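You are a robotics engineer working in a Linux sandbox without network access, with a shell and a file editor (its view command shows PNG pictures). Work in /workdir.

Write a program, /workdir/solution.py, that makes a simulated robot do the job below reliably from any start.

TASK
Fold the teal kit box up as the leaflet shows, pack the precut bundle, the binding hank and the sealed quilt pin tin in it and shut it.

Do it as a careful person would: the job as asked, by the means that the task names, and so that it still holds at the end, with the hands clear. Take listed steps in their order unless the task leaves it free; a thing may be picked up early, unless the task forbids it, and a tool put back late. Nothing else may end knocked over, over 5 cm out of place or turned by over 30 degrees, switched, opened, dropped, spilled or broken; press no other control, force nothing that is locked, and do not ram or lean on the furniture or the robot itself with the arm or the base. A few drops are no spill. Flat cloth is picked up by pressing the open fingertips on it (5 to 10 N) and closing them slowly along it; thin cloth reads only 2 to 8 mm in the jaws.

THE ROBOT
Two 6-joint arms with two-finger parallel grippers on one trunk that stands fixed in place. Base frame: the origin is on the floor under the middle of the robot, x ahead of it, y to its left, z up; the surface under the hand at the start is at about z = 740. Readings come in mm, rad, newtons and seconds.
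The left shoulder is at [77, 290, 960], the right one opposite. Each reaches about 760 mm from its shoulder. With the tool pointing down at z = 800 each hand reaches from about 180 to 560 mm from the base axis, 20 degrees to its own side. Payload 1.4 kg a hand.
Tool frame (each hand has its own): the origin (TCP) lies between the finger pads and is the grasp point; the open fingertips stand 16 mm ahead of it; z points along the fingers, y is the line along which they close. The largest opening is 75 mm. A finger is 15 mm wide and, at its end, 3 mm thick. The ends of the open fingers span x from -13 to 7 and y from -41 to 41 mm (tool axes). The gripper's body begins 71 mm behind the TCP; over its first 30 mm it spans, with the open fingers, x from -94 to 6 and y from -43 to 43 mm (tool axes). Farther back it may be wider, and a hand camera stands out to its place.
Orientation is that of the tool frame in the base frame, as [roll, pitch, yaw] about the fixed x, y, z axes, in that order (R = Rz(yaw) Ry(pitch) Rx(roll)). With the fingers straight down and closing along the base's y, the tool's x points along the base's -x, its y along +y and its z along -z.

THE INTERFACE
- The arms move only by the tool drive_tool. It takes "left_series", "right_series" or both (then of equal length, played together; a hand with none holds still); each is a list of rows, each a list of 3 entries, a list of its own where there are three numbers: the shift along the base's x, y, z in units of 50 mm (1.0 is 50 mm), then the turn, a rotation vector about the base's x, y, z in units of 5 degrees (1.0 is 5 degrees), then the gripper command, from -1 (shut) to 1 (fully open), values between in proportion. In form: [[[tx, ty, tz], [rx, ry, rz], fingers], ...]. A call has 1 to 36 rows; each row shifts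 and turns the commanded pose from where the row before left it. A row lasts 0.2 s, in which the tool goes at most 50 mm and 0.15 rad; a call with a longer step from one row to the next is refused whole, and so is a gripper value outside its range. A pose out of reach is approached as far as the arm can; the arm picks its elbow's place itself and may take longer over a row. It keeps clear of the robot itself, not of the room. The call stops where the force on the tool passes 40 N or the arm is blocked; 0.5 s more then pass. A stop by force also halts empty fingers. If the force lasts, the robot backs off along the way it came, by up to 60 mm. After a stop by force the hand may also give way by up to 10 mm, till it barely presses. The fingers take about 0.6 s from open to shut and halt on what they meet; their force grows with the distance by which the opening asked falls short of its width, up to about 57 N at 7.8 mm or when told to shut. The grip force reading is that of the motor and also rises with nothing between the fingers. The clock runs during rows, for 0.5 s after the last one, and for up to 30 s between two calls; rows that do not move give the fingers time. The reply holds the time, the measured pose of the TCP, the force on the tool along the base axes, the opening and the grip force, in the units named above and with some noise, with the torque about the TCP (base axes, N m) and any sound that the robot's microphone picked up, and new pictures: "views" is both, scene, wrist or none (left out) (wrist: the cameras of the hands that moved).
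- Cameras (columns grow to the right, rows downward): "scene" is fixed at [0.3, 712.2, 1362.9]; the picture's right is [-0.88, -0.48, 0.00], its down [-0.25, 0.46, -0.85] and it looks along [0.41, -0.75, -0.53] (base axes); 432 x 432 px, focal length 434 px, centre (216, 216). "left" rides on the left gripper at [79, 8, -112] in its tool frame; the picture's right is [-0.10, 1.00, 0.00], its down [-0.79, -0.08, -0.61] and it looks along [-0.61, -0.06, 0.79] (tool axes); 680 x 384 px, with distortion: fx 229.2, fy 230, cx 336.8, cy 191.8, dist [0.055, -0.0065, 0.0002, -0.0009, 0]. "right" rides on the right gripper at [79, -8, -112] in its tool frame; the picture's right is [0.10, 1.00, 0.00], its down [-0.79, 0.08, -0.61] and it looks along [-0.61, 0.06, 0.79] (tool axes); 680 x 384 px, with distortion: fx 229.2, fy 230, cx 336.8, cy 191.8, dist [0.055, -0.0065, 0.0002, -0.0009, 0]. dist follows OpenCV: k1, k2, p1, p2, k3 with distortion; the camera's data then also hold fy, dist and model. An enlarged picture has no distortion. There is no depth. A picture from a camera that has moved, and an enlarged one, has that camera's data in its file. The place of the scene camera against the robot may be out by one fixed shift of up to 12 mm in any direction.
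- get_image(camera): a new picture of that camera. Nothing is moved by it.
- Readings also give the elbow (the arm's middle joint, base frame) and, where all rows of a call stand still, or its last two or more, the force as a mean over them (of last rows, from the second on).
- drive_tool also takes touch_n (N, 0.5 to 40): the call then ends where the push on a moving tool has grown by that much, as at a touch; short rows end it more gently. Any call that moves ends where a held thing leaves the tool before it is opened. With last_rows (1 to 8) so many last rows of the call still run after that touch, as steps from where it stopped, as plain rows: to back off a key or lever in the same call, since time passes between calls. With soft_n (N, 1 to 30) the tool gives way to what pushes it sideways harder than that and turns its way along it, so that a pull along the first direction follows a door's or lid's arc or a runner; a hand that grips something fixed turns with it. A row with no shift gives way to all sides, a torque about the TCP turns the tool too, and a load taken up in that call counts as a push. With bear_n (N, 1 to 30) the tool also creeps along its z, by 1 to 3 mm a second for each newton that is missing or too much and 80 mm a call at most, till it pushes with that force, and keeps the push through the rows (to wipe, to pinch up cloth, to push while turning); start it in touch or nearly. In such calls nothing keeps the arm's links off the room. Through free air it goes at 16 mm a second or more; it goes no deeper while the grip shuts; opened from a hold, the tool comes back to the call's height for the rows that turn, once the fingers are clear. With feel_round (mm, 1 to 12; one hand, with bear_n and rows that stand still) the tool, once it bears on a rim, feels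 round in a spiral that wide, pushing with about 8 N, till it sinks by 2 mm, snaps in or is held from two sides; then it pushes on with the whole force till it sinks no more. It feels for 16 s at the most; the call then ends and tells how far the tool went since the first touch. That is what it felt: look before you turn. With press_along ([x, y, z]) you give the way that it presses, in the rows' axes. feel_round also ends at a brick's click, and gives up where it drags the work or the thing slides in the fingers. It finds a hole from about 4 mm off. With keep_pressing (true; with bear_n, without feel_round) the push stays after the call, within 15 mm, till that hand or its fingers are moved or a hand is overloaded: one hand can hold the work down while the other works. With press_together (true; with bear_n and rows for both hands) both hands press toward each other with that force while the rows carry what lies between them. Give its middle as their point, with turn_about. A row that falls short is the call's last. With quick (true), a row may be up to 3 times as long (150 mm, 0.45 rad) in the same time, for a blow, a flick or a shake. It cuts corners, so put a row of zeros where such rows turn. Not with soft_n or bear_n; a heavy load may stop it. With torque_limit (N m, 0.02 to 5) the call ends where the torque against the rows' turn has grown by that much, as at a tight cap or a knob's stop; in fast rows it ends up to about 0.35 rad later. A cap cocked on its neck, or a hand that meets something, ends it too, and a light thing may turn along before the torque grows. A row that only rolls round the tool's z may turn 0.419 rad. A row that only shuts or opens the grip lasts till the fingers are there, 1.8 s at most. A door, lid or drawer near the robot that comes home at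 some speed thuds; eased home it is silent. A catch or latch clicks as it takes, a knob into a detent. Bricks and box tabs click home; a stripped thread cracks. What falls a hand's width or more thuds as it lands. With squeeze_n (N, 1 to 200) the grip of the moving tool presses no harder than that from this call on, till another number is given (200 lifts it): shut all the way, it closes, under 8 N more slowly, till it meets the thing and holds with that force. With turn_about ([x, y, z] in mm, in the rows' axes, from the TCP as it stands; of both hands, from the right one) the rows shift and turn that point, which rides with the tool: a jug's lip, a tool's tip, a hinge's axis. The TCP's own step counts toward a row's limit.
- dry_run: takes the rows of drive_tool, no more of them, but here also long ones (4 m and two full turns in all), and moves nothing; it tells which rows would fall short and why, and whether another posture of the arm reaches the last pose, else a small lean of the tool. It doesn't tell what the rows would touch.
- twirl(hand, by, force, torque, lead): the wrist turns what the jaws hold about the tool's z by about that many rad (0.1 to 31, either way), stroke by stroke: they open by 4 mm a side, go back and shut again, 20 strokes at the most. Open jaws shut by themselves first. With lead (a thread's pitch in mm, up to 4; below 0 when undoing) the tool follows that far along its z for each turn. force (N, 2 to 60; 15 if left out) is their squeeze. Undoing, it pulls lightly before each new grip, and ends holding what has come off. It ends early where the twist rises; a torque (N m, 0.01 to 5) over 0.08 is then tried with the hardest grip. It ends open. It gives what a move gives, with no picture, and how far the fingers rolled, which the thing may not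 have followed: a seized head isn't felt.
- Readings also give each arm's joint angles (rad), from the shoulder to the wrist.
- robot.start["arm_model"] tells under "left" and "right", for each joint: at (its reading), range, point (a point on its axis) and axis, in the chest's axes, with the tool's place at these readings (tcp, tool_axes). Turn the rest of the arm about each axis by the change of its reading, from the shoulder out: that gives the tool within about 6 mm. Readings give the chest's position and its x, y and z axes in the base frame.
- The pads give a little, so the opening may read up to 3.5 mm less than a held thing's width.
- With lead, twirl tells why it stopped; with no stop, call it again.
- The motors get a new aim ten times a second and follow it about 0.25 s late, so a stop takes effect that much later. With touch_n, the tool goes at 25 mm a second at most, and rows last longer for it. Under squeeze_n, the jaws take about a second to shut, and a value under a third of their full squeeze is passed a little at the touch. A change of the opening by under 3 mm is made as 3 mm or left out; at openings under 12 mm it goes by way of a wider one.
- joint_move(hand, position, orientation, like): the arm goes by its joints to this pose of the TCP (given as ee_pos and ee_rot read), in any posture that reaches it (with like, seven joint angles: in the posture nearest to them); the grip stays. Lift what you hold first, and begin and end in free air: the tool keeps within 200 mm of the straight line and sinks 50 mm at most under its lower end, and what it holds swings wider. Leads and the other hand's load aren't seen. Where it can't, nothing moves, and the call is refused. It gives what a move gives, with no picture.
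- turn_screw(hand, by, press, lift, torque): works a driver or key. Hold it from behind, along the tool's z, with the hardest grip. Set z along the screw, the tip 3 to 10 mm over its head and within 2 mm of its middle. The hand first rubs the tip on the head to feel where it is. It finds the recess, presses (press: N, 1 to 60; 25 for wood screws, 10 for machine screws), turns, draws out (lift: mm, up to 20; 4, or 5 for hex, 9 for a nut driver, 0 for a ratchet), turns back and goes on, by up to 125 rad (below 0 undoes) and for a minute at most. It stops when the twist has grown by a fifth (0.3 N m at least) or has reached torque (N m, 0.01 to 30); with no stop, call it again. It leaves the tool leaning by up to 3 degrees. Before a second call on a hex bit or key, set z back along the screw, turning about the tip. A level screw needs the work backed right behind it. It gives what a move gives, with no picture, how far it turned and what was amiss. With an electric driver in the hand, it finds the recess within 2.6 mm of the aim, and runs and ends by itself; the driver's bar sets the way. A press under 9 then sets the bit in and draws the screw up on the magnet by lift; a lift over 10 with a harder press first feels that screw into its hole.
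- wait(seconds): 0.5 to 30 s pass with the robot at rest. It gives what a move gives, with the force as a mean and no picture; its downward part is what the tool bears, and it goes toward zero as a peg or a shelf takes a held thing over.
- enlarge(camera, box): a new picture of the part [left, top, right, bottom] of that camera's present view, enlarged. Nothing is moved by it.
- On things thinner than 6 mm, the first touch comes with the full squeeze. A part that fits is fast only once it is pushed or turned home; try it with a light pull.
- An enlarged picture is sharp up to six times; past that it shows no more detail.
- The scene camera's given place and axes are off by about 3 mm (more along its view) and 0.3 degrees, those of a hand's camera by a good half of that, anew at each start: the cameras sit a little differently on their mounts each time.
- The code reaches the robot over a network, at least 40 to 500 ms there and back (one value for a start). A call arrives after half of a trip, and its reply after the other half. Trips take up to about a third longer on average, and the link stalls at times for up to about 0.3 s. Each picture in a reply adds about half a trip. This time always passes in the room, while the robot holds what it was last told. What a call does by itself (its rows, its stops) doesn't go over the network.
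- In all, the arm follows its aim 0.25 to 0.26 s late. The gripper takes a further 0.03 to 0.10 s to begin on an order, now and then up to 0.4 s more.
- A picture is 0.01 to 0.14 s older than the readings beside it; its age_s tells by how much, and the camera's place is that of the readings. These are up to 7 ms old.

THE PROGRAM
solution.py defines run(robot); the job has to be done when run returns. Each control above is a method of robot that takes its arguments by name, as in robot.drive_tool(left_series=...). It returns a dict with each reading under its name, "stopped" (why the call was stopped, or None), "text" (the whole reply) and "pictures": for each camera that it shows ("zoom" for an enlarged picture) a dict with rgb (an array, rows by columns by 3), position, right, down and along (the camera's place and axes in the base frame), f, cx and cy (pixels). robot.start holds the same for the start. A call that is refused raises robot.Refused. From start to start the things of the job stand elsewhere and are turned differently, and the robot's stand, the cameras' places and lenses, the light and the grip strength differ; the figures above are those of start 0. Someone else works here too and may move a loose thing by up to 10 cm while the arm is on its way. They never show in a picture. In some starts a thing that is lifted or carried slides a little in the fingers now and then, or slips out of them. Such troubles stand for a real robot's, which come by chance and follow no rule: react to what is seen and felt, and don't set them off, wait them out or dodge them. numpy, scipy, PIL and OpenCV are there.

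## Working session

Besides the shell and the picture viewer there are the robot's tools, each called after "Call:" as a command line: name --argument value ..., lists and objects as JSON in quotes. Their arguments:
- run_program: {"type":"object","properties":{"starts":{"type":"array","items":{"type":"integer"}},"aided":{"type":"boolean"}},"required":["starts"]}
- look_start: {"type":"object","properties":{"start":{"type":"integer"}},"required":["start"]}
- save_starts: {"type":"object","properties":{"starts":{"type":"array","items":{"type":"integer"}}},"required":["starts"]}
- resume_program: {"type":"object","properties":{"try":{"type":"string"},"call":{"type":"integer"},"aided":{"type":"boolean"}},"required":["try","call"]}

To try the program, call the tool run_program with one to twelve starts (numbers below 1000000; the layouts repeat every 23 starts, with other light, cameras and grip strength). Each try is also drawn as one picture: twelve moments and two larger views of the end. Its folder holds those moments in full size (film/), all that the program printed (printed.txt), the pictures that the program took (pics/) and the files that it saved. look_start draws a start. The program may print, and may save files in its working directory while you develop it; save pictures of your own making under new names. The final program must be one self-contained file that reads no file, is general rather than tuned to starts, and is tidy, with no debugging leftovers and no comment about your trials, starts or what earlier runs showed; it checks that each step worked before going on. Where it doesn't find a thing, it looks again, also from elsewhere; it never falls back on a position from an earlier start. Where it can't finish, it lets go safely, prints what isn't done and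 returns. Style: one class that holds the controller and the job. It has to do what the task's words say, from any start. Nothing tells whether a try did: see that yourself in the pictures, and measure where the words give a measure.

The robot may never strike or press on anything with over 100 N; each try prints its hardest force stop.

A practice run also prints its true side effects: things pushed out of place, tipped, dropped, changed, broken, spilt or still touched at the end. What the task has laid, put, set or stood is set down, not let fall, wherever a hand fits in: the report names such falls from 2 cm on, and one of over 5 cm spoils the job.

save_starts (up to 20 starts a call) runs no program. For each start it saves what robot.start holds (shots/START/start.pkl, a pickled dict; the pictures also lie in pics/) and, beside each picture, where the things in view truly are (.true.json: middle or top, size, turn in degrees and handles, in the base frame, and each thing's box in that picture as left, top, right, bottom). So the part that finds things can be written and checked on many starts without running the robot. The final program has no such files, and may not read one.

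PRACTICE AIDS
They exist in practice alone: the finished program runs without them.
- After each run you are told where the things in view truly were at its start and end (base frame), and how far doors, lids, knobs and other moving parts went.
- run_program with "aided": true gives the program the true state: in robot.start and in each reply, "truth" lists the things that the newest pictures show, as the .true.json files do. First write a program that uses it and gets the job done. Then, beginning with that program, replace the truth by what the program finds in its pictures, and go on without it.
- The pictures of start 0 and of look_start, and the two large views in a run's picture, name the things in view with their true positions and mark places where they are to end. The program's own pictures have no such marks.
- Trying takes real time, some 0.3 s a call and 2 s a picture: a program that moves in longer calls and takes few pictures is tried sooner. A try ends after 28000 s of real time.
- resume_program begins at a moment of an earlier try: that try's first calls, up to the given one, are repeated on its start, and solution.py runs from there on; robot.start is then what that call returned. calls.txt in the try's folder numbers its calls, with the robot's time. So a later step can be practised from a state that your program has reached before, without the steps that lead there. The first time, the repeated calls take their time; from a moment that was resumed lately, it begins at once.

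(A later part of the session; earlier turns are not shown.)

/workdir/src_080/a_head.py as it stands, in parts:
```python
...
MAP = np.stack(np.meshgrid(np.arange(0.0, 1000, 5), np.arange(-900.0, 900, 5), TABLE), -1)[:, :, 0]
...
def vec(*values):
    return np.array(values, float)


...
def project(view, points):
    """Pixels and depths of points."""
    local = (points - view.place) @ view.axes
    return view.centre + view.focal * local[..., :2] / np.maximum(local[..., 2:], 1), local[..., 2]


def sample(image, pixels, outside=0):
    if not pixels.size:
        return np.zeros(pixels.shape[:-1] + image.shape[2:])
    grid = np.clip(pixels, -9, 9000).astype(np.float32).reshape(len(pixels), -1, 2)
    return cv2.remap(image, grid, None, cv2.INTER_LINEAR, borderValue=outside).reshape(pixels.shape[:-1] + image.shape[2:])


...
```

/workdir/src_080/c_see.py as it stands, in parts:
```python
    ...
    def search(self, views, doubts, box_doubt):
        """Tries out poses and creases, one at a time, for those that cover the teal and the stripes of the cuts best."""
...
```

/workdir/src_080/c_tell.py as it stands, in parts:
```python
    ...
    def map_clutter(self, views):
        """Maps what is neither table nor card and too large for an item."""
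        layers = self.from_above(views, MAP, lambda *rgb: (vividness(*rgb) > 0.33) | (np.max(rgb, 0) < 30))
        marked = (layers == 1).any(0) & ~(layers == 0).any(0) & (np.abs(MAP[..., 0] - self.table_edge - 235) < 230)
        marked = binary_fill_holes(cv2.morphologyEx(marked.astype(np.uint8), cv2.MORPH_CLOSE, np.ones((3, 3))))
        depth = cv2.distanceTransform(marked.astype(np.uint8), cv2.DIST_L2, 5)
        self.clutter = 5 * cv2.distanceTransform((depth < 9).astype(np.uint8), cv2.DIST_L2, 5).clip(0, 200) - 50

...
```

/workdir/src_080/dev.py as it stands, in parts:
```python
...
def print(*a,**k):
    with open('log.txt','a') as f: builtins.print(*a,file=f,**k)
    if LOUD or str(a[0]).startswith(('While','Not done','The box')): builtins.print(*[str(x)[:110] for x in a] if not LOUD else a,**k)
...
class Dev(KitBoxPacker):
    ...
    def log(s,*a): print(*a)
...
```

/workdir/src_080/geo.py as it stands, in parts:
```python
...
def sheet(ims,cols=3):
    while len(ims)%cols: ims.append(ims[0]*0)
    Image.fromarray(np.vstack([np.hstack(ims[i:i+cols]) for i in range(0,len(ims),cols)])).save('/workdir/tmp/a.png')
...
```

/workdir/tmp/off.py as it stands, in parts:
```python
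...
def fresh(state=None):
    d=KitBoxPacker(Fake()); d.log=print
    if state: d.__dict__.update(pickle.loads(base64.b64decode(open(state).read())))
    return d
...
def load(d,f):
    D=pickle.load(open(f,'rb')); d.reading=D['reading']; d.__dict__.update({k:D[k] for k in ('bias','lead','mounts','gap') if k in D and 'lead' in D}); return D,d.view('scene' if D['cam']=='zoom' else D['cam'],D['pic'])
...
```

```bash
cd /workdir; cat tmp/off.py; cat src/c_see.py
```

```text
import sys,glob,pickle,base64
src=''.join(open(f).read() for f in sorted(glob.glob('/workdir/src/[a-d]_*.py')))
exec(src)
np.set_printoptions(precision=1,suppress=True,linewidth=200)
class Fake:
    start=pickle.load(open('/workdir/shots/19/start.pkl','rb'))
def fresh(state=None):
    d=KitBoxPacker(Fake()); d.log=print
    if state: d.__dict__.update(pickle.loads(base64.b64decode(open(state).read())))
    return d
from PIL import Image
def load(d,f):
    D=pickle.load(open(f,'rb')); d.reading=D['reading']; d.__dict__.update({k:D[k] for k in ('bias','lead','mounts','gap') if k in D and 'lead' in D}); return D,d.view('scene' if D['cam']=='zoom' else D['cam'],D['pic'])
def overlay(d,v,box,folds,k=1):
    im=cv2.resize(v.rgb,None,fx=k,fy=k); A,S=d.placed_panels(box,folds); h=cv2.resize(v.hidden,None,fx=k,fy=k)>0; im[h]=im[h]*.6+vec(60,0,60)
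    for p,a,s,z in zip(PANELS.values(),A,S,d.faces_seen(v,A,S)):
        u,dep=project(v,p.outline@a[:,:2].T+s+z*a[:,2])
        if dep.min()>15: cv2.polylines(im,[np.round(((u+.5)*k-.5)*8).astype('i4')],True,(255,255,0),1,cv2.LINE_AA,3)
    for u in d.match_rim(v,A,S,3)[2]: cv2.circle(im,tuple(np.round((u+.5)*k-.5).astype(int).tolist()),1,(255,0,0),-1)
    return im
def sheet(ims,cols=2,w=None):
    if w: ims=[cv2.resize(i,(w,i.shape[0]*w//i.shape[1]),interpolation=cv2.INTER_AREA) for i in ims]
    H=max(i.shape[0] for i in ims); ims=[np.pad(i,((0,H-i.shape[0]),(0,0),(0,0))) for i in ims]
    while len(ims)%cols: ims.append(ims[0]*0)
    Image.fromarray(np.vstack([np.hstack(ims[i:i+cols]) for i in range(0,len(ims),cols)])).save('/workdir/tmp/a.png')

    # ---------------------------------------------------------------- seeing the card

    def mount(self, hand):
        """The place and axes of a hand's camera from its fingertips, as the robot gives them."""
        picture = (self.robot.start.get('pictures') or {}).get(hand) or self.call('get_image', camera=hand)['pictures'][hand]
        tool = Rotation.from_euler('xyz', self.reading[hand + '_ee_rot']).as_matrix()
        axes = np.column_stack([picture[key] for key in ('right', 'down', 'along')])
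        return (np.array(picture['position']) - self.reading[hand + '_ee_pos']) @ tool - TIP, tool.T @ axes

    def camera_pose(self, hand, q, bias=None):
        bias = self.bias[hand] if bias is None else bias
        tip, tool = self.forward(hand, q, bias)
        return tip + tool @ (self.mounts[hand][0] + bias[10:13]), tool @ spin(bias[13:]) @ self.mounts[hand][1]

    def see(self, *cameras):
        views = []
        for camera in cameras:
            for _ in range(4):
                before = [self.joints(hand) for hand in SIDE if hand == camera]
                picture = self.call('get_image', camera=camera)['pictures'][camera]
                if not before or np.abs(self.joints(camera) - before[0]).max() < 0.0025:
                    break
                self.call('wait', seconds=0.5)
            views.append(self.view(camera, picture))
        return views

    def view(self, camera, picture):
        """A picture without distortion, with how teal each pixel is and which ones the arms hide."""
        rgb, focal, centre = picture['rgb'], picture['f'], vec(picture['cx'], picture['cy']) - 0.5
        hidden = np.zeros(rgb.shape[:2], np.uint8)
        if picture.get('dist') is not None:
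            ideal = np.array([[focal, 0, centre[0]], [0, focal, centre[1]], [0, 0, 1]])
            lens = ideal + np.diag([0, picture['fy'] - focal, 0])
            rgb, inside = (cv2.undistort(image, lens, np.array(picture['dist'], float), None, ideal) for image in (rgb, hidden + 9))
            hidden = cv2.dilate((inside < 9).astype(np.uint8), np.ones((5, 5)))
        if camera in SIDE:
            place, axes = self.camera_pose(camera, self.joints(camera))
        else:
            place, axes = np.array(picture['position']), np.column_stack([picture[key] for key in ('right', 'down', 'along')])
        red, green, blue = np.moveaxis(cv2.GaussianBlur(rgb.astype(np.float32), (0, 0), 0.6), -1, 0)
        teal = (np.minimum(green, 1.15 * blue) - red) / (green + 14)
        view = View(camera, rgb, teal, hidden, place, axes, focal, centre)
        hidden[self.arms_in(view, {hand: self.joints(hand) for hand in SIDE}) & (teal < 0.2)] = 1
        return view

    def arms_in(self, view, postures):
        arms = np.zeros(view.hidden.shape, np.uint8)
        for hand, q in postures.items():
            centres, radii = self.spheres(hand, q[None], self.gap[hand])
            for pixel, depth, radius in zip(*project(view, centres[0]), radii + (6 if hand == view.camera else 14)):
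                if depth > 1.3 * radius and np.abs(pixel).max() < 3000:
                    cv2.circle(arms, tuple(pixel.astype(int).tolist()), int(view.focal * radius / depth), 1, -1)
        return arms > 0

    def placed_panels(self, box, folds):
        """Rotations and shifts, stacked, that take the flat panels to their places in the base frame."""
        origin, frame = self.box_frame(box)
        axes, shifts = map(np.array, zip(*self.panel_frames(folds).values()))
        return frame @ axes, origin + shifts @ frame.T

    @staticmethod
    def faces_seen(view, axes, shifts):
        """For each panel the height in the flat blank of the face that is turned to the camera."""
        return 3.0 * (np.einsum('ij,ij->i', view.place - shifts, axes[..., 2]) > 1.5)

    def silhouette(self, view, axes, shifts, scale=1):
        mask = np.zeros([size // scale for size in view.hidden.shape], np.uint8)
        for panel, turned, shift, face in zip(PANELS.values(), axes, shifts, self.faces_seen(view, axes, shifts)):
            corners = panel.outline @ turned[:, :2].T + shift + face * turned[:, 2]
            depth = (corners - view.place) @ view.axes[:, 2] - 15
            if depth.min() < 0:
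                cut = [[a] * bool(da > 0) + [a + (b - a) * da / (da - db)] * bool(da * db < 0)
                       for a, b, da, db in zip(corners, np.roll(corners, -1, 0), depth, np.roll(depth, -1) + 1e-9)]
                corners = np.array(sum(cut, []))
            if len(corners):
                pixels = (project(view, corners)[0] + 0.5) / scale - 0.5
                cv2.fillPoly(mask, [np.round(pixels * 8).astype(np.int32)], 1, shift=3)
        return mask

    def edges_seen(self, view, axes, shifts, mask):
        """The points of the rim that a view should show, given the box's silhouette in it.

        Against the room they show as the teal's edge (width 0), against other card as the stripe of the cut.
        """
        panel, numbers = RIM[:, 0].astype(int), np.arange(len(PANELS))[:, None]
        eyes = np.einsum('ij,ijk->ik', view.place - shifts, axes)
        flat = np.column_stack([RIM[:, 1:3], self.faces_seen(view, axes, shifts)[panel]])
        steps = flat, flat + RIM[:, [4, 3, 3]] * (-1, 1, 0), flat + RIM[:, [3, 4, 4]] * (1, 1, 0), flat * (1, 1, -1) + 3 * UP
        points = np.einsum('nij,knj->kni', axes[panel], np.array(steps)) + shifts[panel]
        (pixel, ahead, beyond, behind), depth = project(view, points)
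        normal = (ahead - pixel)[:, ::-1] * (1, -1)
        normal *= (np.sign(((beyond - pixel) * normal).sum(1)) / (np.linalg.norm(normal, axis=1) + 1e-9))[:, None]
        width = np.maximum(((behind - pixel) * normal).sum(1), 0)
        across = pixel[:, None] + normal[:, None] * (vec(-4, -2, 2, 4) + np.outer(width, (0, 0, 1, 1)))[..., None]
        scale = len(view.hidden) / len(mask)
        card = sample(mask, (across + 0.5) / scale - 0.5) > 0
        stripe = card.all(1) & (width > 0.9) & (RIM[:, 5] > 0)
        border = (card == (1, 1, 0, 0)).all(1) & (view.rgb is None or sample(view.rgb, across[:, 1]).max(-1) > 14)
        shown = np.flatnonzero((stripe | border) & (depth[0] > 30) & ~sample(view.hidden, across, 1).any(1))
        rays = (np.where(stripe[:, None], points[3] + 2 * (points[2] - points[0]), points[0])[shown] - view.place) @ axes
        share = (1.5 - eyes[:, 2:]) / (rays[..., 2] + 1e-9)
        met = (panel_at(eyes[:, None, :2] + share[..., None] * rays[..., :2]) == numbers) & (numbers != panel[shown])
        shown = shown[~(met & (share > 0) & (share < 1 - 1 / depth[0, shown])).any(0)]
        flat[stripe, 2] = 1.5
        width *= stripe
        return Edges(*(part[shown] for part in (panel, flat, pixel + normal * width[:, None] / 2, normal, width)))

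    @staticmethod
    def match_edges(view, edges, span):
        """The edges that the picture shows within span pixels, moved to where it shows them."""
        offsets = np.arange(-span, span + 0.1, 0.25)
        line = edges.pixel[:, None] + edges.normal[:, None] * offsets[:, None]
        side = (edges.normal * np.where(edges.width, 1.8 + edges.width / 2, 1)[:, None])[:, None]
        along = (edges.normal[:, ::-1] * (1, -1) * edges.width[:, None])[:, None]
        inner, outer = sample(view.teal, line - side, np.nan), sample(view.teal, line + side, np.nan)
        middle = sum(sample(view.teal, line + k * along + j * side, np.nan) for k in (-0.7, 0, 0.7) for j in (-0.25, 0.25)) / 6
        drop = np.where(edges.width[:, None], np.minimum(inner, outer) - middle, inner - outer)
        drop = np.nan_to_num(drop) * (sample(view.hidden, line, 1) == 0)
        best = np.arange(len(drop)), np.argmax(drop * np.exp(-0.5 * (offsets / span) ** 2), 1)
        return Edges(*(part[drop[best] > 0.12] for part in edges._replace(pixel=line[best])))

    def fit(self, views, doubts, box_doubt, camera_doubt=1.5, spans=(8, 5, 3, 3), start=None):
        """Fits the box's pose, the creases named in doubts and the cameras' poses to the edges in the pictures.

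        Doubts are in mm and degrees. It sets out from start, a pose and creases, or from what is known.
        A view without a picture is taken to show what it should.
        """
        pose, angles = start or (self.box, self.fold)
        camera_doubts = np.repeat([camera_doubt, camera_doubt / 300], 3)
        scale = np.concatenate([box_doubt, list(doubts.values())] + [camera_doubts] * len(views))
        first = 3 + len(doubts)

        def unpack(x):
            x = x * scale
            return (pose + x[:3], {name: angles[name] + change for name, change in zip(doubts, x[3:])},
                    [nudged(view, change) for view, change in zip(views, x[first:].reshape(-1, 6))])

        def misfits(x):
            box, folds, cameras = unpack(x)
            axes, shifts = self.placed_panels(box, folds)
            return np.concatenate([
                ((project(view, np.einsum('nij,nj->ni', axes[panel], flat) + shifts[panel])[0] - pixel) * normal).sum(1)
                for view, (panel, flat, pixel, normal, _) in zip(cameras, matches)])

        x = np.zeros(len(scale))
        for span in spans:
            box, folds, cameras = unpack(x)
            placed = self.placed_panels(box, folds)
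            expected = [self.edges_seen(view, *placed, self.silhouette(view, *placed)) for view in cameras]
            matches = [edges if view.teal is None else self.match_edges(view, edges, span) for view, edges in zip(cameras, expected)]
            here = misfits(x)
            slopes = np.column_stack([(misfits(x + 1e-3 * step) - here) / 1e-3 for step in np.eye(len(x))])
            change = np.zeros(len(x))
            for width in span * vec(1, 0.5, 0.25, 0.17, 0.17):
                weighted = slopes.T / (1 + ((here + slopes @ change) / width) ** 2) / (0.5 * span) ** 2
                change = -np.linalg.solve(weighted @ slopes + np.eye(len(x)), weighted @ here + x)
            x = x + change
        spread = np.sqrt(np.diag(np.linalg.inv(weighted @ slopes + np.eye(len(x))))) * scale
        found = np.concatenate([edges.panel for edges in matches])[np.abs(misfits(x)) < 1.5]
        counts = (np.bincount(panels, minlength=len(PANELS)) for panels in (found, np.concatenate([edges.panel for edges in expected])))
        return Fit(*unpack(x), spread[:first], *counts)

    @staticmethod
    def evidence(view):
        """For each pixel: 1 where it shows the card, -1 where it does not and 0 where it is dark, hidden or may be print."""
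        teal = cv2.morphologyEx(view.teal, cv2.MORPH_CLOSE, np.ones((5, 5)))
        lit = np.clip((view.rgb.max(-1) - 10.0) / 25, 0, 1).astype(np.float32)
        lit[binary_fill_holes(teal > 0.25)] = 0
        return np.clip((teal - 0.22) / 0.08, -lit, 1) * (view.hidden == 0)

    def search(self, views, doubts, box_doubt):
        """Tries out poses and creases, one at a time, for those that cover the teal and the stripes of the cuts best."""
        shrunk = [cv2.resize(self.evidence(view), None, fx=0.25, fy=0.25, interpolation=cv2.INTER_AREA) for view in views]
        stripes = []
        for view in views:
            thin = cv2.morphologyEx(cv2.GaussianBlur(view.teal, (0, 0), 0.8), cv2.MORPH_BLACKHAT, np.ones((11, 11)))
            stripes.append(np.maximum(1 - cv2.distanceTransform((thin < 0.25).astype(np.uint8), cv2.DIST_L2, 3) / 6, 0) - 0.4)
        start, scale = np.r_[self.box, [self.fold[name] for name in doubts]], np.r_[box_doubt, list(doubts.values())]

        def cover(x):
            placed, total = self.placed_panels(x[:3], dict(zip(doubts, x[3:]))), -2 * (((x - start) / scale) ** 2).sum()
            for view, teal, stripe in zip(views, shrunk, stripes):
                mask = self.silhouette(view, *placed, 4)
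                total += (mask * teal).sum()
                if doubts:
                    edges = self.edges_seen(view, *placed, mask)
                    total += sample(stripe, edges.pixel) @ np.minimum(edges.width, 3)
            return total

        steps = list(np.diag(scale))
        for k, name in enumerate(doubts, 3):
            if PANELS[name].parent in doubts and PANELS[name].axis == PANELS[PANELS[name].parent].axis:
                parent = 3 + list(doubts).index(PANELS[name].parent)
                steps.append(min(scale[k], scale[parent]) * (np.eye(len(scale))[parent] - np.eye(len(scale))[k]))
        x = start
        for share in (3, 2, 0.8, 0.3):
            for step in sorted(steps, key=lambda step: -step.max() * (share < 3 or not step[:3].any())):
                count = 1 + 2 * int(np.clip(share * step.max() / 5, 2, 20))
                x = max((x + t * step for t in np.linspace(-share, share, count)), key=cover)
        return x[:3], self.fold | dict(zip(doubts, x[3:]))

    def find_blank(self, views):
        """Slides and turns the flat blank's shape over the teal as it lies on the table."""
        cell, half = 5, 60
        grid = np.stack(np.meshgrid(np.arange(-30, 1000, cell), np.arange(-650, 650, cell), TABLE + 3.0), -1)[:, :, 0]
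        teal = 0
        for view in views:
            pixel, depth = project(view, grid)
            teal = teal + sample(self.evidence(view), pixel) * (depth > 30)
        found = []
        for yaw in range(-180, 180, 4):
            shape = np.zeros((2 * half + 1,) * 2, np.float32)
            for panel in PANELS.values():
                cv2.fillPoly(shape, [np.round(panel.outline @ turn(2, np.radians(yaw))[:2, :2].T / cell + half).astype(np.int32)], 1)
            _, score, _, (column, row) = cv2.minMaxLoc(cv2.matchTemplate(teal.astype(np.float32), shape, cv2.TM_CCORR))
            found.append((score / shape.sum(), *grid[row + half, column + half, :2], yaw))
        if max(found)[0] < 0.3:
            raise Setback('the blank is not to be seen')
        self.box = np.array(max(found)[1:])

    def find_table_edge(self, views):
        """The table's front edge runs along y; it is where the pictures change most from one x to the next."""
        xs, change = np.arange(190.0, 390), 0
        grid = np.stack(np.meshgrid(xs, np.arange(-380.0, 500, 8), TABLE), -1)[:, :, 0]
        for view in views:
            pixel, depth = project(view, grid)
            plain = (sample(view.hidden, pixel, 1) == 0) & (depth > 30) & (sample(view.teal, pixel) < 0.15)
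            shade = np.log(sample(view.rgb, pixel) + 12.0)
            steps = np.minimum(np.linalg.norm(shade[:, 6:] - shade[:, :-6], axis=-1), 1.5)
            change = change + (steps * (plain[:, 6:] & plain[:, :-6])).sum(0)
        self.table_edge = xs[3 + np.argmax(change)]

    def survey_poses(self, hand, count):
        """Postures of an arm, as unlike as may be, in which its camera sees the blank from near by."""
        middle, options = self.aim(vec(0, 50, 0), DOWN).tip, []
        for _ in range(4000):
            tip = self.random.uniform((280, -100, 815), (590, 240, 890)) * (1, SIDE[hand], 1)
            axes = turn(2, self.random.uniform(-1.3, 1.3)) @ self.natural(hand, tip, *self.random.uniform((0, -100), (58, 100)))
            sight = unit(middle - tip - axes @ self.mounts[hand][0])
            if sight @ axes @ self.mounts[hand][1] @ unit((0, -0.2, 1)) > 0.88 and sight[2] < -0.55:
                q = self.inverse(hand, tip, axes)
                if self.joint_room(q) > 0.12 and self.clearances(hand, q[None], 0).min() > 35:
                    options.append(q)
        poses = sorted(options, key=lambda q: self.camera_pose(hand, q)[1][2, 2])[:1]
        while 0 < len(poses) < count:
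            poses.append(max(options, key=lambda q: min(np.linalg.norm((q - p) * (3, 3, 3, 1.5, 1.5, 1)) for p in poses)))
        return poses[:1] + sorted(poses[1:], key=lambda q: q[5])

    def calibrate(self):
        """Learns how each arm's true pose differs from its readings, from pictures of the flat blank."""
        guess, sightings = self.box.copy(), {hand: [] for hand in SIDE}
        scale = np.r_[7, 7, 1, BIAS_DOUBT, BIAS_DOUBT]

        def misfits(x):
            origin, frame = self.box_frame(guess + x[:3] * scale[:3])
            rows = [np.zeros((0, 6))]
            for hand, bias in zip(SIDE, (x * scale)[3:].reshape(2, -1)):
                if sightings[hand]:
                    q, places, axes = map(np.array, zip(*sightings[hand]))
                    place, turned = self.camera_pose(hand, q, bias)
                    swing = twist(frame @ axes, turned)
                    rows.append(np.hstack([origin + places @ frame.T - place + np.cross(swing, 150 * turned[..., 2]), 200 * swing]))
            return np.concatenate(rows)

        x = np.zeros(len(scale))
        for hand in SIDE:
            for q in self.survey_poses(hand, 11):
                self.travel(hand, Aim(*self.forward(hand, q), 0.0, np.zeros(3)))
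                views = self.see(hand)
                self.box = self.search(views, {}, (15, 15, 4))[0]
                fit = self.fit(views, {}, (0.01,) * 3, 25, (20, 14, 10, 7, 4, 3, 3))
                if fit.found.sum() > max(90, 0.75 * fit.expected.sum()):
                    view, = fit.views
                    sightings[hand].append((self.joints(hand), self.in_box(view.place), self.box_frame()[1].T @ view.axes))
                    x = least_squares(lambda x: np.r_[misfits(x).ravel(), x], x, loss='soft_l1', f_scale=1.5, max_nfev=8).x
                    self.bias = dict(zip(SIDE, (x * scale)[3:].reshape(2, -1)))
                self.box = guess + x[:3] * scale[:3]
            self.park(hand)
        errors = np.linalg.norm(misfits(x), axis=1)
        self.log('calibrated', [len(s) for s in sightings.values()], np.sort(errors), self.box, self.bias)
        if min(map(len, sightings.values())) < 6 or np.percentile(errors, 80) > 5:
            raise Setback('the pictures of the blank do not agree')

    def viewpoints(self, hand, point, count):
        """Postures of an arm, picked at random, in which its camera has a point in view ahead of the fingers."""
        options = []
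        for _ in range(150 * count):
            heading, dip, roll, far = self.random.uniform((-180, 42, -110, 200), (180, 88, 110, 350))
            sight = leaning(heading, 90 - dip, roll)
            axes = sight @ turn(1, np.radians(18))
            q = self.inverse(hand, point - far * sight[:, 2] - axes @ self.mounts[hand][0], axes)
            if self.joint_room(q) > 0.12 and self.clearances(hand, q[None], self.gap[hand]).min() > 50:
                options.append(q)
            if len(options) == count:
                break
        return options

    def take_stand(self, hand, doubts, box_doubt, earlier):
        """Moves a hand to where its picture will tell most about the box, beyond what earlier views tell."""
        middles = [axes[:, :2] @ panel.outline.mean(0) + shift
                   for (name, panel), axes, shift in zip(PANELS.items(), *self.placed_panels(self.box, {}))
                   if name == 'base' or name in doubts]

        def imagined(q):
            view = View(hand, None, None, np.zeros((340, 620), np.uint8), *self.camera_pose(hand, q), 229, vec(310, 170))
            return view._replace(hidden=self.arms_in(view, self.target | {hand: q}).astype(np.uint8))

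        def cost(q):
            fit = self.fit(earlier + [imagined(q)], doubts, box_doubt, spans=(4,))
            repeats = sum(np.exp(-np.linalg.norm(view.place - fit.views[-1].place) / 80) for view in earlier)
            return np.log(fit.spread ** 2 + 1).sum() + np.linalg.norm((q - self.target[hand]) * LEVER) / 800 + 3 * repeats

        for q in sorted(self.viewpoints(hand, np.mean(middles, 0), 30), key=cost)[:3]:
            with suppress(Setback):
                return self.travel(hand, Aim(*self.forward(hand, q), self.gap[hand], np.zeros(3)))

    @staticmethod
    def unsure(fit, doubts):
        """The creases in much doubt that a fit has not settled."""
        shares = dict(zip(PANELS, (fit.found + 1) / (fit.expected + 1)))
        return [name for name, spread in zip(doubts, fit.spread[3:]) if doubts[name] >= 10 and (spread > 4 or shares[name] < 0.6)]

    def match(self, views, doubts, box_doubt):
        """The best fit to some views; where it is poor, the search is widened."""
        lifted = [name for name, (axes, _) in self.panel_frames({'base': 0}).items() if axes[2, 2] < 0.997]
        doubts, fits = doubts | {name: 4 for name in lifted if name not in doubts}, []
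        for widen in (1, 3):
            start = self.search(views, {name: min(widen * doubt, 45) for name, doubt in doubts.items() if widen * doubt > 4},
                                widen * np.array(box_doubt))
            fits.append(self.fit(views, doubts, box_doubt, start=start))
            if fits[-1].found.sum() > 0.87 * fits[-1].expected.sum() and not self.unsure(fits[-1], doubts):
                break
        return max(fits, key=lambda fit: fit.found.sum() - 0.6 * fit.expected.sum())

    def look(self, *hands, box=(6, 6, 3), doubts=None, stay=False):
        """Brings the pose of the box and its creases up to date, with the cameras of free hands.

        Doubts say how far off they may be. The hands go from one viewpoint to another until the pictures agree;
        with stay, the first pictures are taken from where they are.
        """
        views, doubts = [], doubts or {}
        for attempt in range(4):
            for hand in hands:
                if attempt or not stay:
                    self.take_stand(hand, doubts, box, views)
                views += self.see(hand)
            fit = self.match(views, doubts, box)
            agrees = fit.found.sum() > max(60, (0.8 - 0.05 * attempt) * fit.expected.sum()) and fit.spread[:3].max() < 2.5
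            self.log('  seen', fit.found.sum(), fit.expected.sum(), fit.spread[:3 + len(doubts)], self.unsure(fit, doubts))
            if agrees and (attempt > 1 or not self.unsure(fit, doubts)):
                self.box = vec(*fit.box[:2], wrap(fit.box[2]))
                self.fold.update(fit.folds)
                return views
        raise Setback('the box is not to be made out in the pictures')
```

```bash
cd /workdir; grep -h -A3 'find the things' runs/080_start{13,21,5,2}/log.txt | head -30; grep -H '^edge\|table_edge' runs/080_start*/log.txt | head
cat > tmp/w1.py <<'E'
exec(open('/workdir/tmp/vis.py').read())
import zlib
def state(run,k=None):
    fs=sorted(glob.glob(f'/workdir/runs/{run}/state_*.txt'),key=lambda f:int(f.split('_')[-1][:-4])); return [pickle.loads(zlib.decompress(base64.b64decode(open(f).read()))) for f in fs][k]
def overlook(d,run):
    L=open(f'/workdir/runs/{run}/log.txt').read().split('\n'); l=[x for x in L if 'find the things' in x][0]; n=int(l.split(' p')[-1]); st=state(run,1); d.table_edge=st['table_edge']; d.box=st['box']; V=[]
    for k in range(n+1,n+12):
        f=glob.glob(f'/workdir/runs/{run}/p{k:03d}_*.pkl')
        if f and len(V)<4: D,v=load(d,f[0]); V.append(v)
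    return D,V
if __name__=='__main__':
  d=fresh(); ims=[]
  for run in sys.argv[1:]:
    D,V=overlook(d,run); d.map_clutter(V); print(run,d.table_edge,{k:(t['centre'],t.get('size')) for k,t in D['T'].items() if 'wall' not in k and 'ear' not in k and 'wing' not in k})
    for v in V:
        u,dep=project(v,MAP); im=sample(v.rgb,u); im[(sample(v.hidden,u,1)>0)|(dep<30)]=(60,0,60); im[np.abs(d.clutter)<3]=(255,255,0); ims.append(np.rot90(im)[:,::-1])
  sheet([cv2.resize(i,None,fx=1.3,fy=1.3) for i in ims],4)
E
python3 tmp/w1.py 080_start13 080_start21 080_start5
```

```text
===== find the things to pack @53 t=120 p27
  item precut bundle [0.52, 590.0, -246.0, 111.0]
      off [-8.  0.] 1 p31
  item binding hank [0.61, 410.0, -430.0, 0.0]
--
===== find the things to pack @55 t=123 p27
  item precut bundle [0.75, 426.0, -406.0, 75.0]
      off [-7. -2.] 1 p31
  item binding hank [0.51, 350.0, -738.0, 171.0]
--
While trying to find the things to pack: the pin tin is not to be seen.
  at find_items:1445 < map_table:1624
  seen 364 368 [1.3 1.3 0.2 1.4 1.3 1.5 1.3 9.  1.4 1.6 1.8 6.3 6.4 1.2 1.5 2.  1.4 5.9 5.8] []
look p33 [ 432.6 -106.3  -74.2] [-1.4 -2.3 -0.2] 
===== find the things to pack @73 t=159 p33
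  item precut bundle [0.75, 426.0, -406.0, 75.0]
      off [-7. -2.] 1 p37
  item binding hank [0.51, 350.0, -738.0, 171.0]
--
While trying to find the things to pack: the pin tin is not to be seen.
  at find_items:1445 < map_table:1624
  seen 348 350 [1.4 1.3 0.2 1.6 1.2 1.4 1.5 1.9 1.3 1.3 1.6 6.  6.1 1.4 1.4 2.1 1.5 6.1 6.3] []
look p39 [ 432.2 -106.9  -74.2] [-1.8 -2.9 -0.2] 
===== find the things to pack @91 t=197 p39
  item precut bundle [0.75, 426.0, -406.0, 75.0]
      off [-7. -2.] 1 p43
  item binding hank [0.51, 354.0, -738.0, 171.0]
--
While trying to find the things to pack: the pin tin is not to be seen.
  at find_items:1445 < map_table:1624Traceback (most recent call last):
  File "/workdir/tmp/w1.py", line 14, in <module>
    D,V=overlook(d,run); d.map_clutter(V); print(run,d.table_edge,{k:(t['centre'],t.get('size')) for k,t in D['T'].items() if 'wall' not in k and 'ear' not in k and 'wing' not in k})
                                                                      ~^^^^^^^^^^
KeyError: 'centre'
```

View /workdir/tmp/a.png

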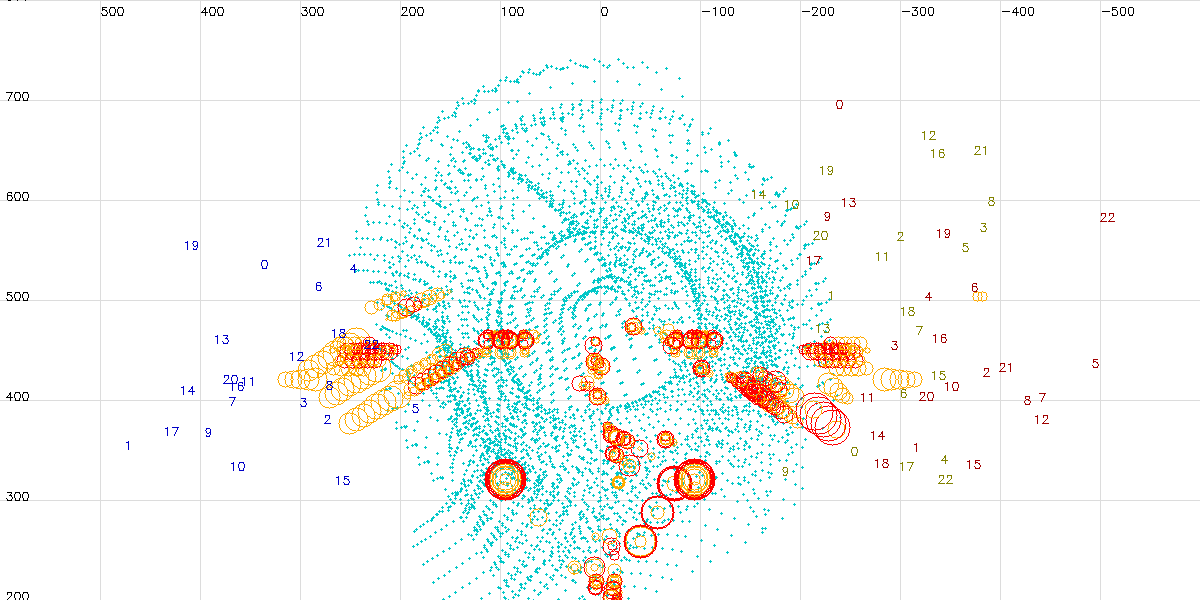

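```bash
cd /workdir; sed -i "s/{k:(t\['centre'\],t.get('size')) for k,t in D\['T'\].items() if 'wall' not in k and 'ear' not in k and 'wing' not in k}/{k:(t['centre'],t.get('size')) for k,t in D['T'].items() if 'centre' in t}/" tmp/w1.py; python3 tmp/w1.py 080_start13 080_start21 080_start5
```

```text
080_start13 326.0 {'teal kit box': ([494.0, 54.0, 741.0], [196.0, 118.0, 3.0]), 'precut bundle': ([598.0, -246.0, 749.0], [55.0, 96.0, 17.0]), 'binding hank': ([461.0, 381.0, 748.0], [42.0, 92.0, 16.0]), 'pin tin': ([472.0, -220.0, 748.0], [48.0, 48.0, 17.0]), 'left inner wall': ([340.0, 168.0, 741.0], None), 'left wall top': ([365.0, 149.0, 741.0], None), 'left front ear': ([345.0, 56.0, 741.0], None), 'left outer wall': ([391.0, 130.0, 741.0], None), 'folded t-shirt': ([483.0, -490.0, 750.0], [189.0, 229.0, 21.0]), 'left back ear': ([448.0, 196.0, 741.0], None), 'front wall': ([442.0, -16.0, 741.0], None), 'back wall': ([546.0, 125.0, 741.0], None), 'left lid wing': ([511.0, 260.0, 741.0], None), 'lid': ([597.0, 195.0, 741.0], None), 'tuck flap': ([646.0, 262.0, 741.0], None), 'right front ear': ([540.0, -87.0, 741.0], None), 'right outer wall': ([597.0, -21.0, 741.0], None), 'right wall top': ([623.0, -40.0, 741.0], None), 'right back ear': ([643.0, 53.0, 741.0], None), 'right lid wing': ([685.0, 132.0, 741.0], None), 'right inner wall': ([649.0, -59.0, 741.0], None)}
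080_start21 274.0 {'teal kit box': ([434.0, -104.0, 741.0], [196.0, 118.0, 3.0]), 'precut bundle': ([433.0, -404.0, 749.0], [55.0, 96.0, 17.0]), 'binding hank': ([558.0, 278.0, 748.0], [42.0, 92.0, 16.0]), 'pin tin': ([650.0, -379.0, 748.0], [48.0, 48.0, 17.0]), 'left front ear': ([317.0, -12.0, 741.0], None), 'left wall top': ([390.0, 50.0, 741.0], None), 'left inner wall': ([381.0, 80.0, 741.0], None), 'left outer wall': ([399.0, 18.0, 741.0], None), 'front wall': ([350.0, -128.0, 741.0], None), 'right front ear': ([384.0, -244.0, 741.0], None), 'left back ear': ([484.0, 36.0, 741.0], None), 'right outer wall': ([470.0, -227.0, 741.0], None), 'right wall top': ([479.0, -258.0, 741.0], None), 'right inner wall': ([487.0, -288.0, 741.0], None), 'back wall': ([519.0, -80.0, 741.0], None), 'right back ear': ([551.0, -196.0, 741.0], None), 'lid': ([602.0, -56.0, 741.0], None), 'left lid wing': ([573.0, 49.0, 741.0], None), 'right lid wing': ([633.0, -160.0, 741.0], None), 'tuck flap': ([681.0, -33.0, 741.0], None), 'folded t-shirt': ([433.0, -641.0, 750.0], [189.0, 229.0, 21.0])}
080_start5 279.0 {'teal kit box': ([494.0, -114.0, 741.0], [196.0, 118.0, 3.0]), 'precut bundle': ([437.0, -497.0, 749.0], [55.0, 96.0, 17.0]), 'binding hank': ([392.0, 183.0, 748.0], [42.0, 92.0, 16.0]), 'pin tin': ([553.0, -367.0, 748.0], [48.0, 48.0, 17.0]), 'left lid wing': ([291.0, -75.0, 741.0], None), 'tuck flap': ([305.0, 60.0, 741.0], None), 'lid': ([366.0, 4.0, 741.0], None), 'left back ear': ([348.0, -144.0, 741.0], None), 'back wall': ([429.0, -54.0, 741.0], None), 'right lid wing': ([438.0, 85.0, 741.0], None), 'left outer wall': ([407.0, -208.0, 741.0], None), 'left wall top': ([385.0, -232.0, 741.0], None), 'left inner wall': ([364.0, -255.0, 741.0], None), 'right back ear': ([512.0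, 34.0, 741.0], None), 'folded t-shirt': ([433.0, -691.0, 750.0], [189.0, 229.0, 21.0]), 'right inner wall': ([624.0, 27.0, 741.0], None), 'left front ear': ([476.0, -262.0, 741.0], None), 'front wall': ([558.0, -174.0, 741.0], None), 'right outer wall': ([580.0, -20.0, 741.0], None), 'right wall top': ([602.0, 3.0, 741.0], None), 'right front ear': ([640.0, -84.0, 741.0], None)}
```

View /workdir/tmp/a.png

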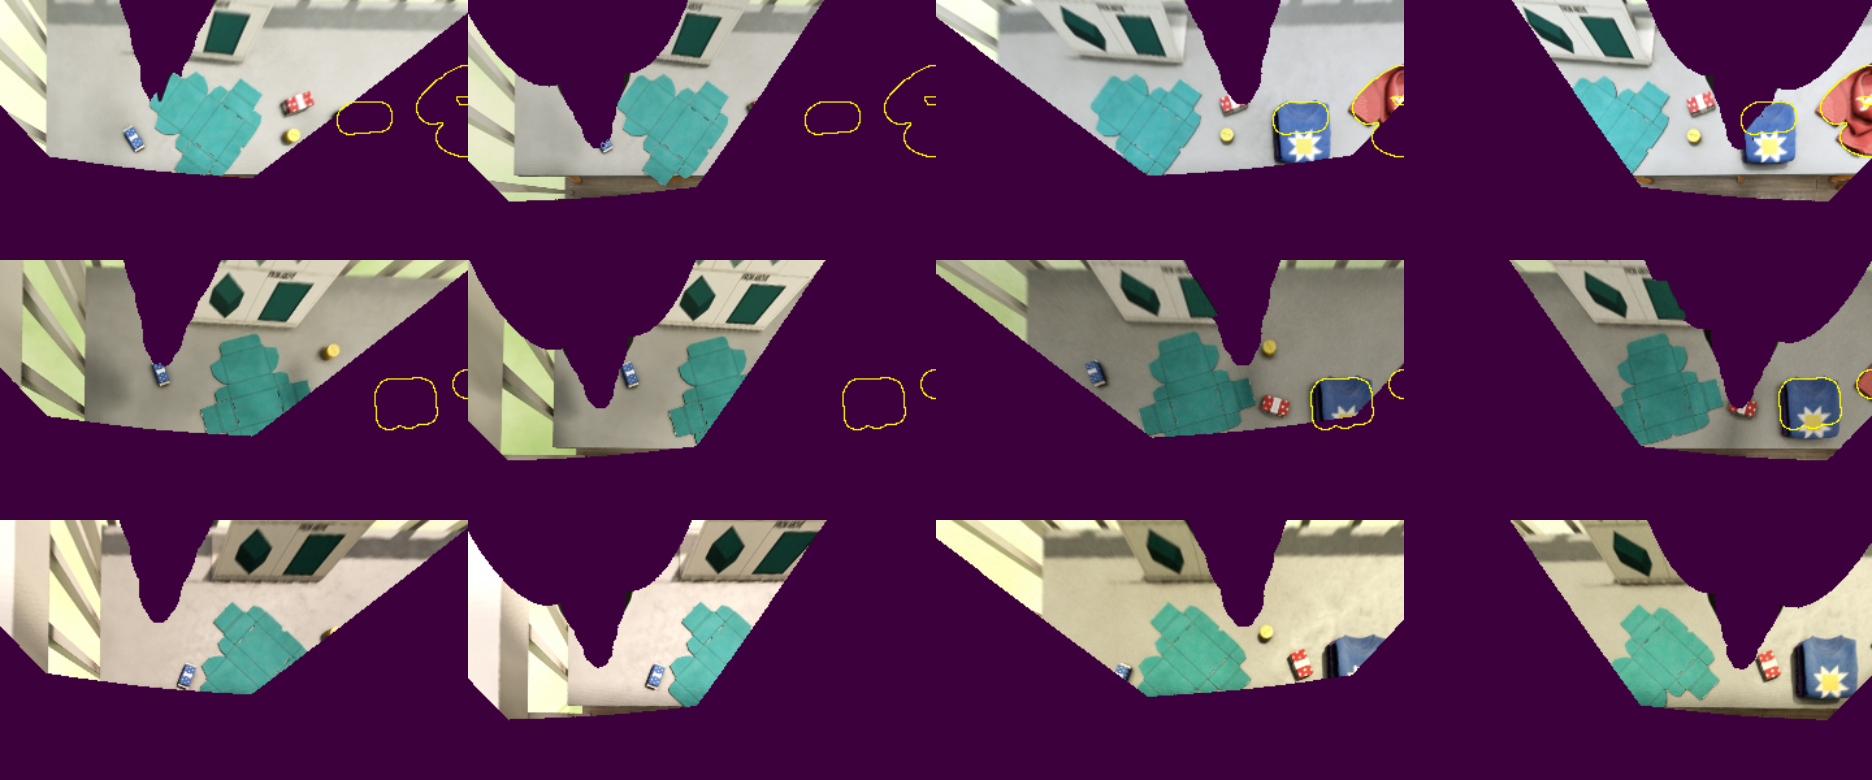

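```bash
cd /workdir; cat > tmp/w2.py <<'E'
exec(open('/workdir/tmp/w1.py').read().split("if __name__")[0])
import re
def cases():
  out=[]
  for r in sorted(glob.glob('/workdir/runs/080_*')):
    L=open(r+'/log.txt').read().split('\n'); n=0; step=''
    for i,l in enumerate(L):
        if l.startswith('====='): step=l
        m=re.search(r'\bp(\d+)\b',l)
        if l.startswith('  item') and 'find the things' not in step:
            m2=re.search(r'off.* p(\d+)',L[i+1]); name=' '.join(l.split()[1:3])
            if m2: out.append((r,int(m2[1]),name,l.split('[')[1].split(',')[0],step))
            else:
                k=[k for k in range(n+1,n+4) if glob.glob(r+f'/p{k:03d}_[lr]*.pkl')]
                if k: out.append((r,k[0],name,l.split('[')[1].split(',')[0],step))
        if m: n=int(m[1])
  return out
if __name__=='__main__':
  d=fresh(); ims=[]
  for r,n,name,sc,step in cases():
    f=glob.glob(r+f'/p{n:03d}_*.pkl')[0]; D,v=load(d,f); t=D['T'][name]; c=vec(*t['centre'])
    g=np.stack(np.meshgrid(c[0]+np.arange(-75,75.),c[1]+np.arange(-75,75.),c[2]+8),-1)[:,:,0]
    u,dep=project(v,g); im=sample(v.rgb,u); h=(sample(v.hidden,u,1)>0)|(dep<30); im[h]=im[h]*.6+vec(60,0,60); im=np.ascontiguousarray(np.rot90(im)[:,::-1])
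    cv2.putText(im,f'{r.split("start")[1]} p{n} {sc}',(2,12),0,.45,(0,0,0),1); ims.append((name,im))
  print(len(ims)); sheet([i for n,i in sorted(ims,key=lambda x:x[0])],11)
E
python3 tmp/w2.py
```

```text
82
```

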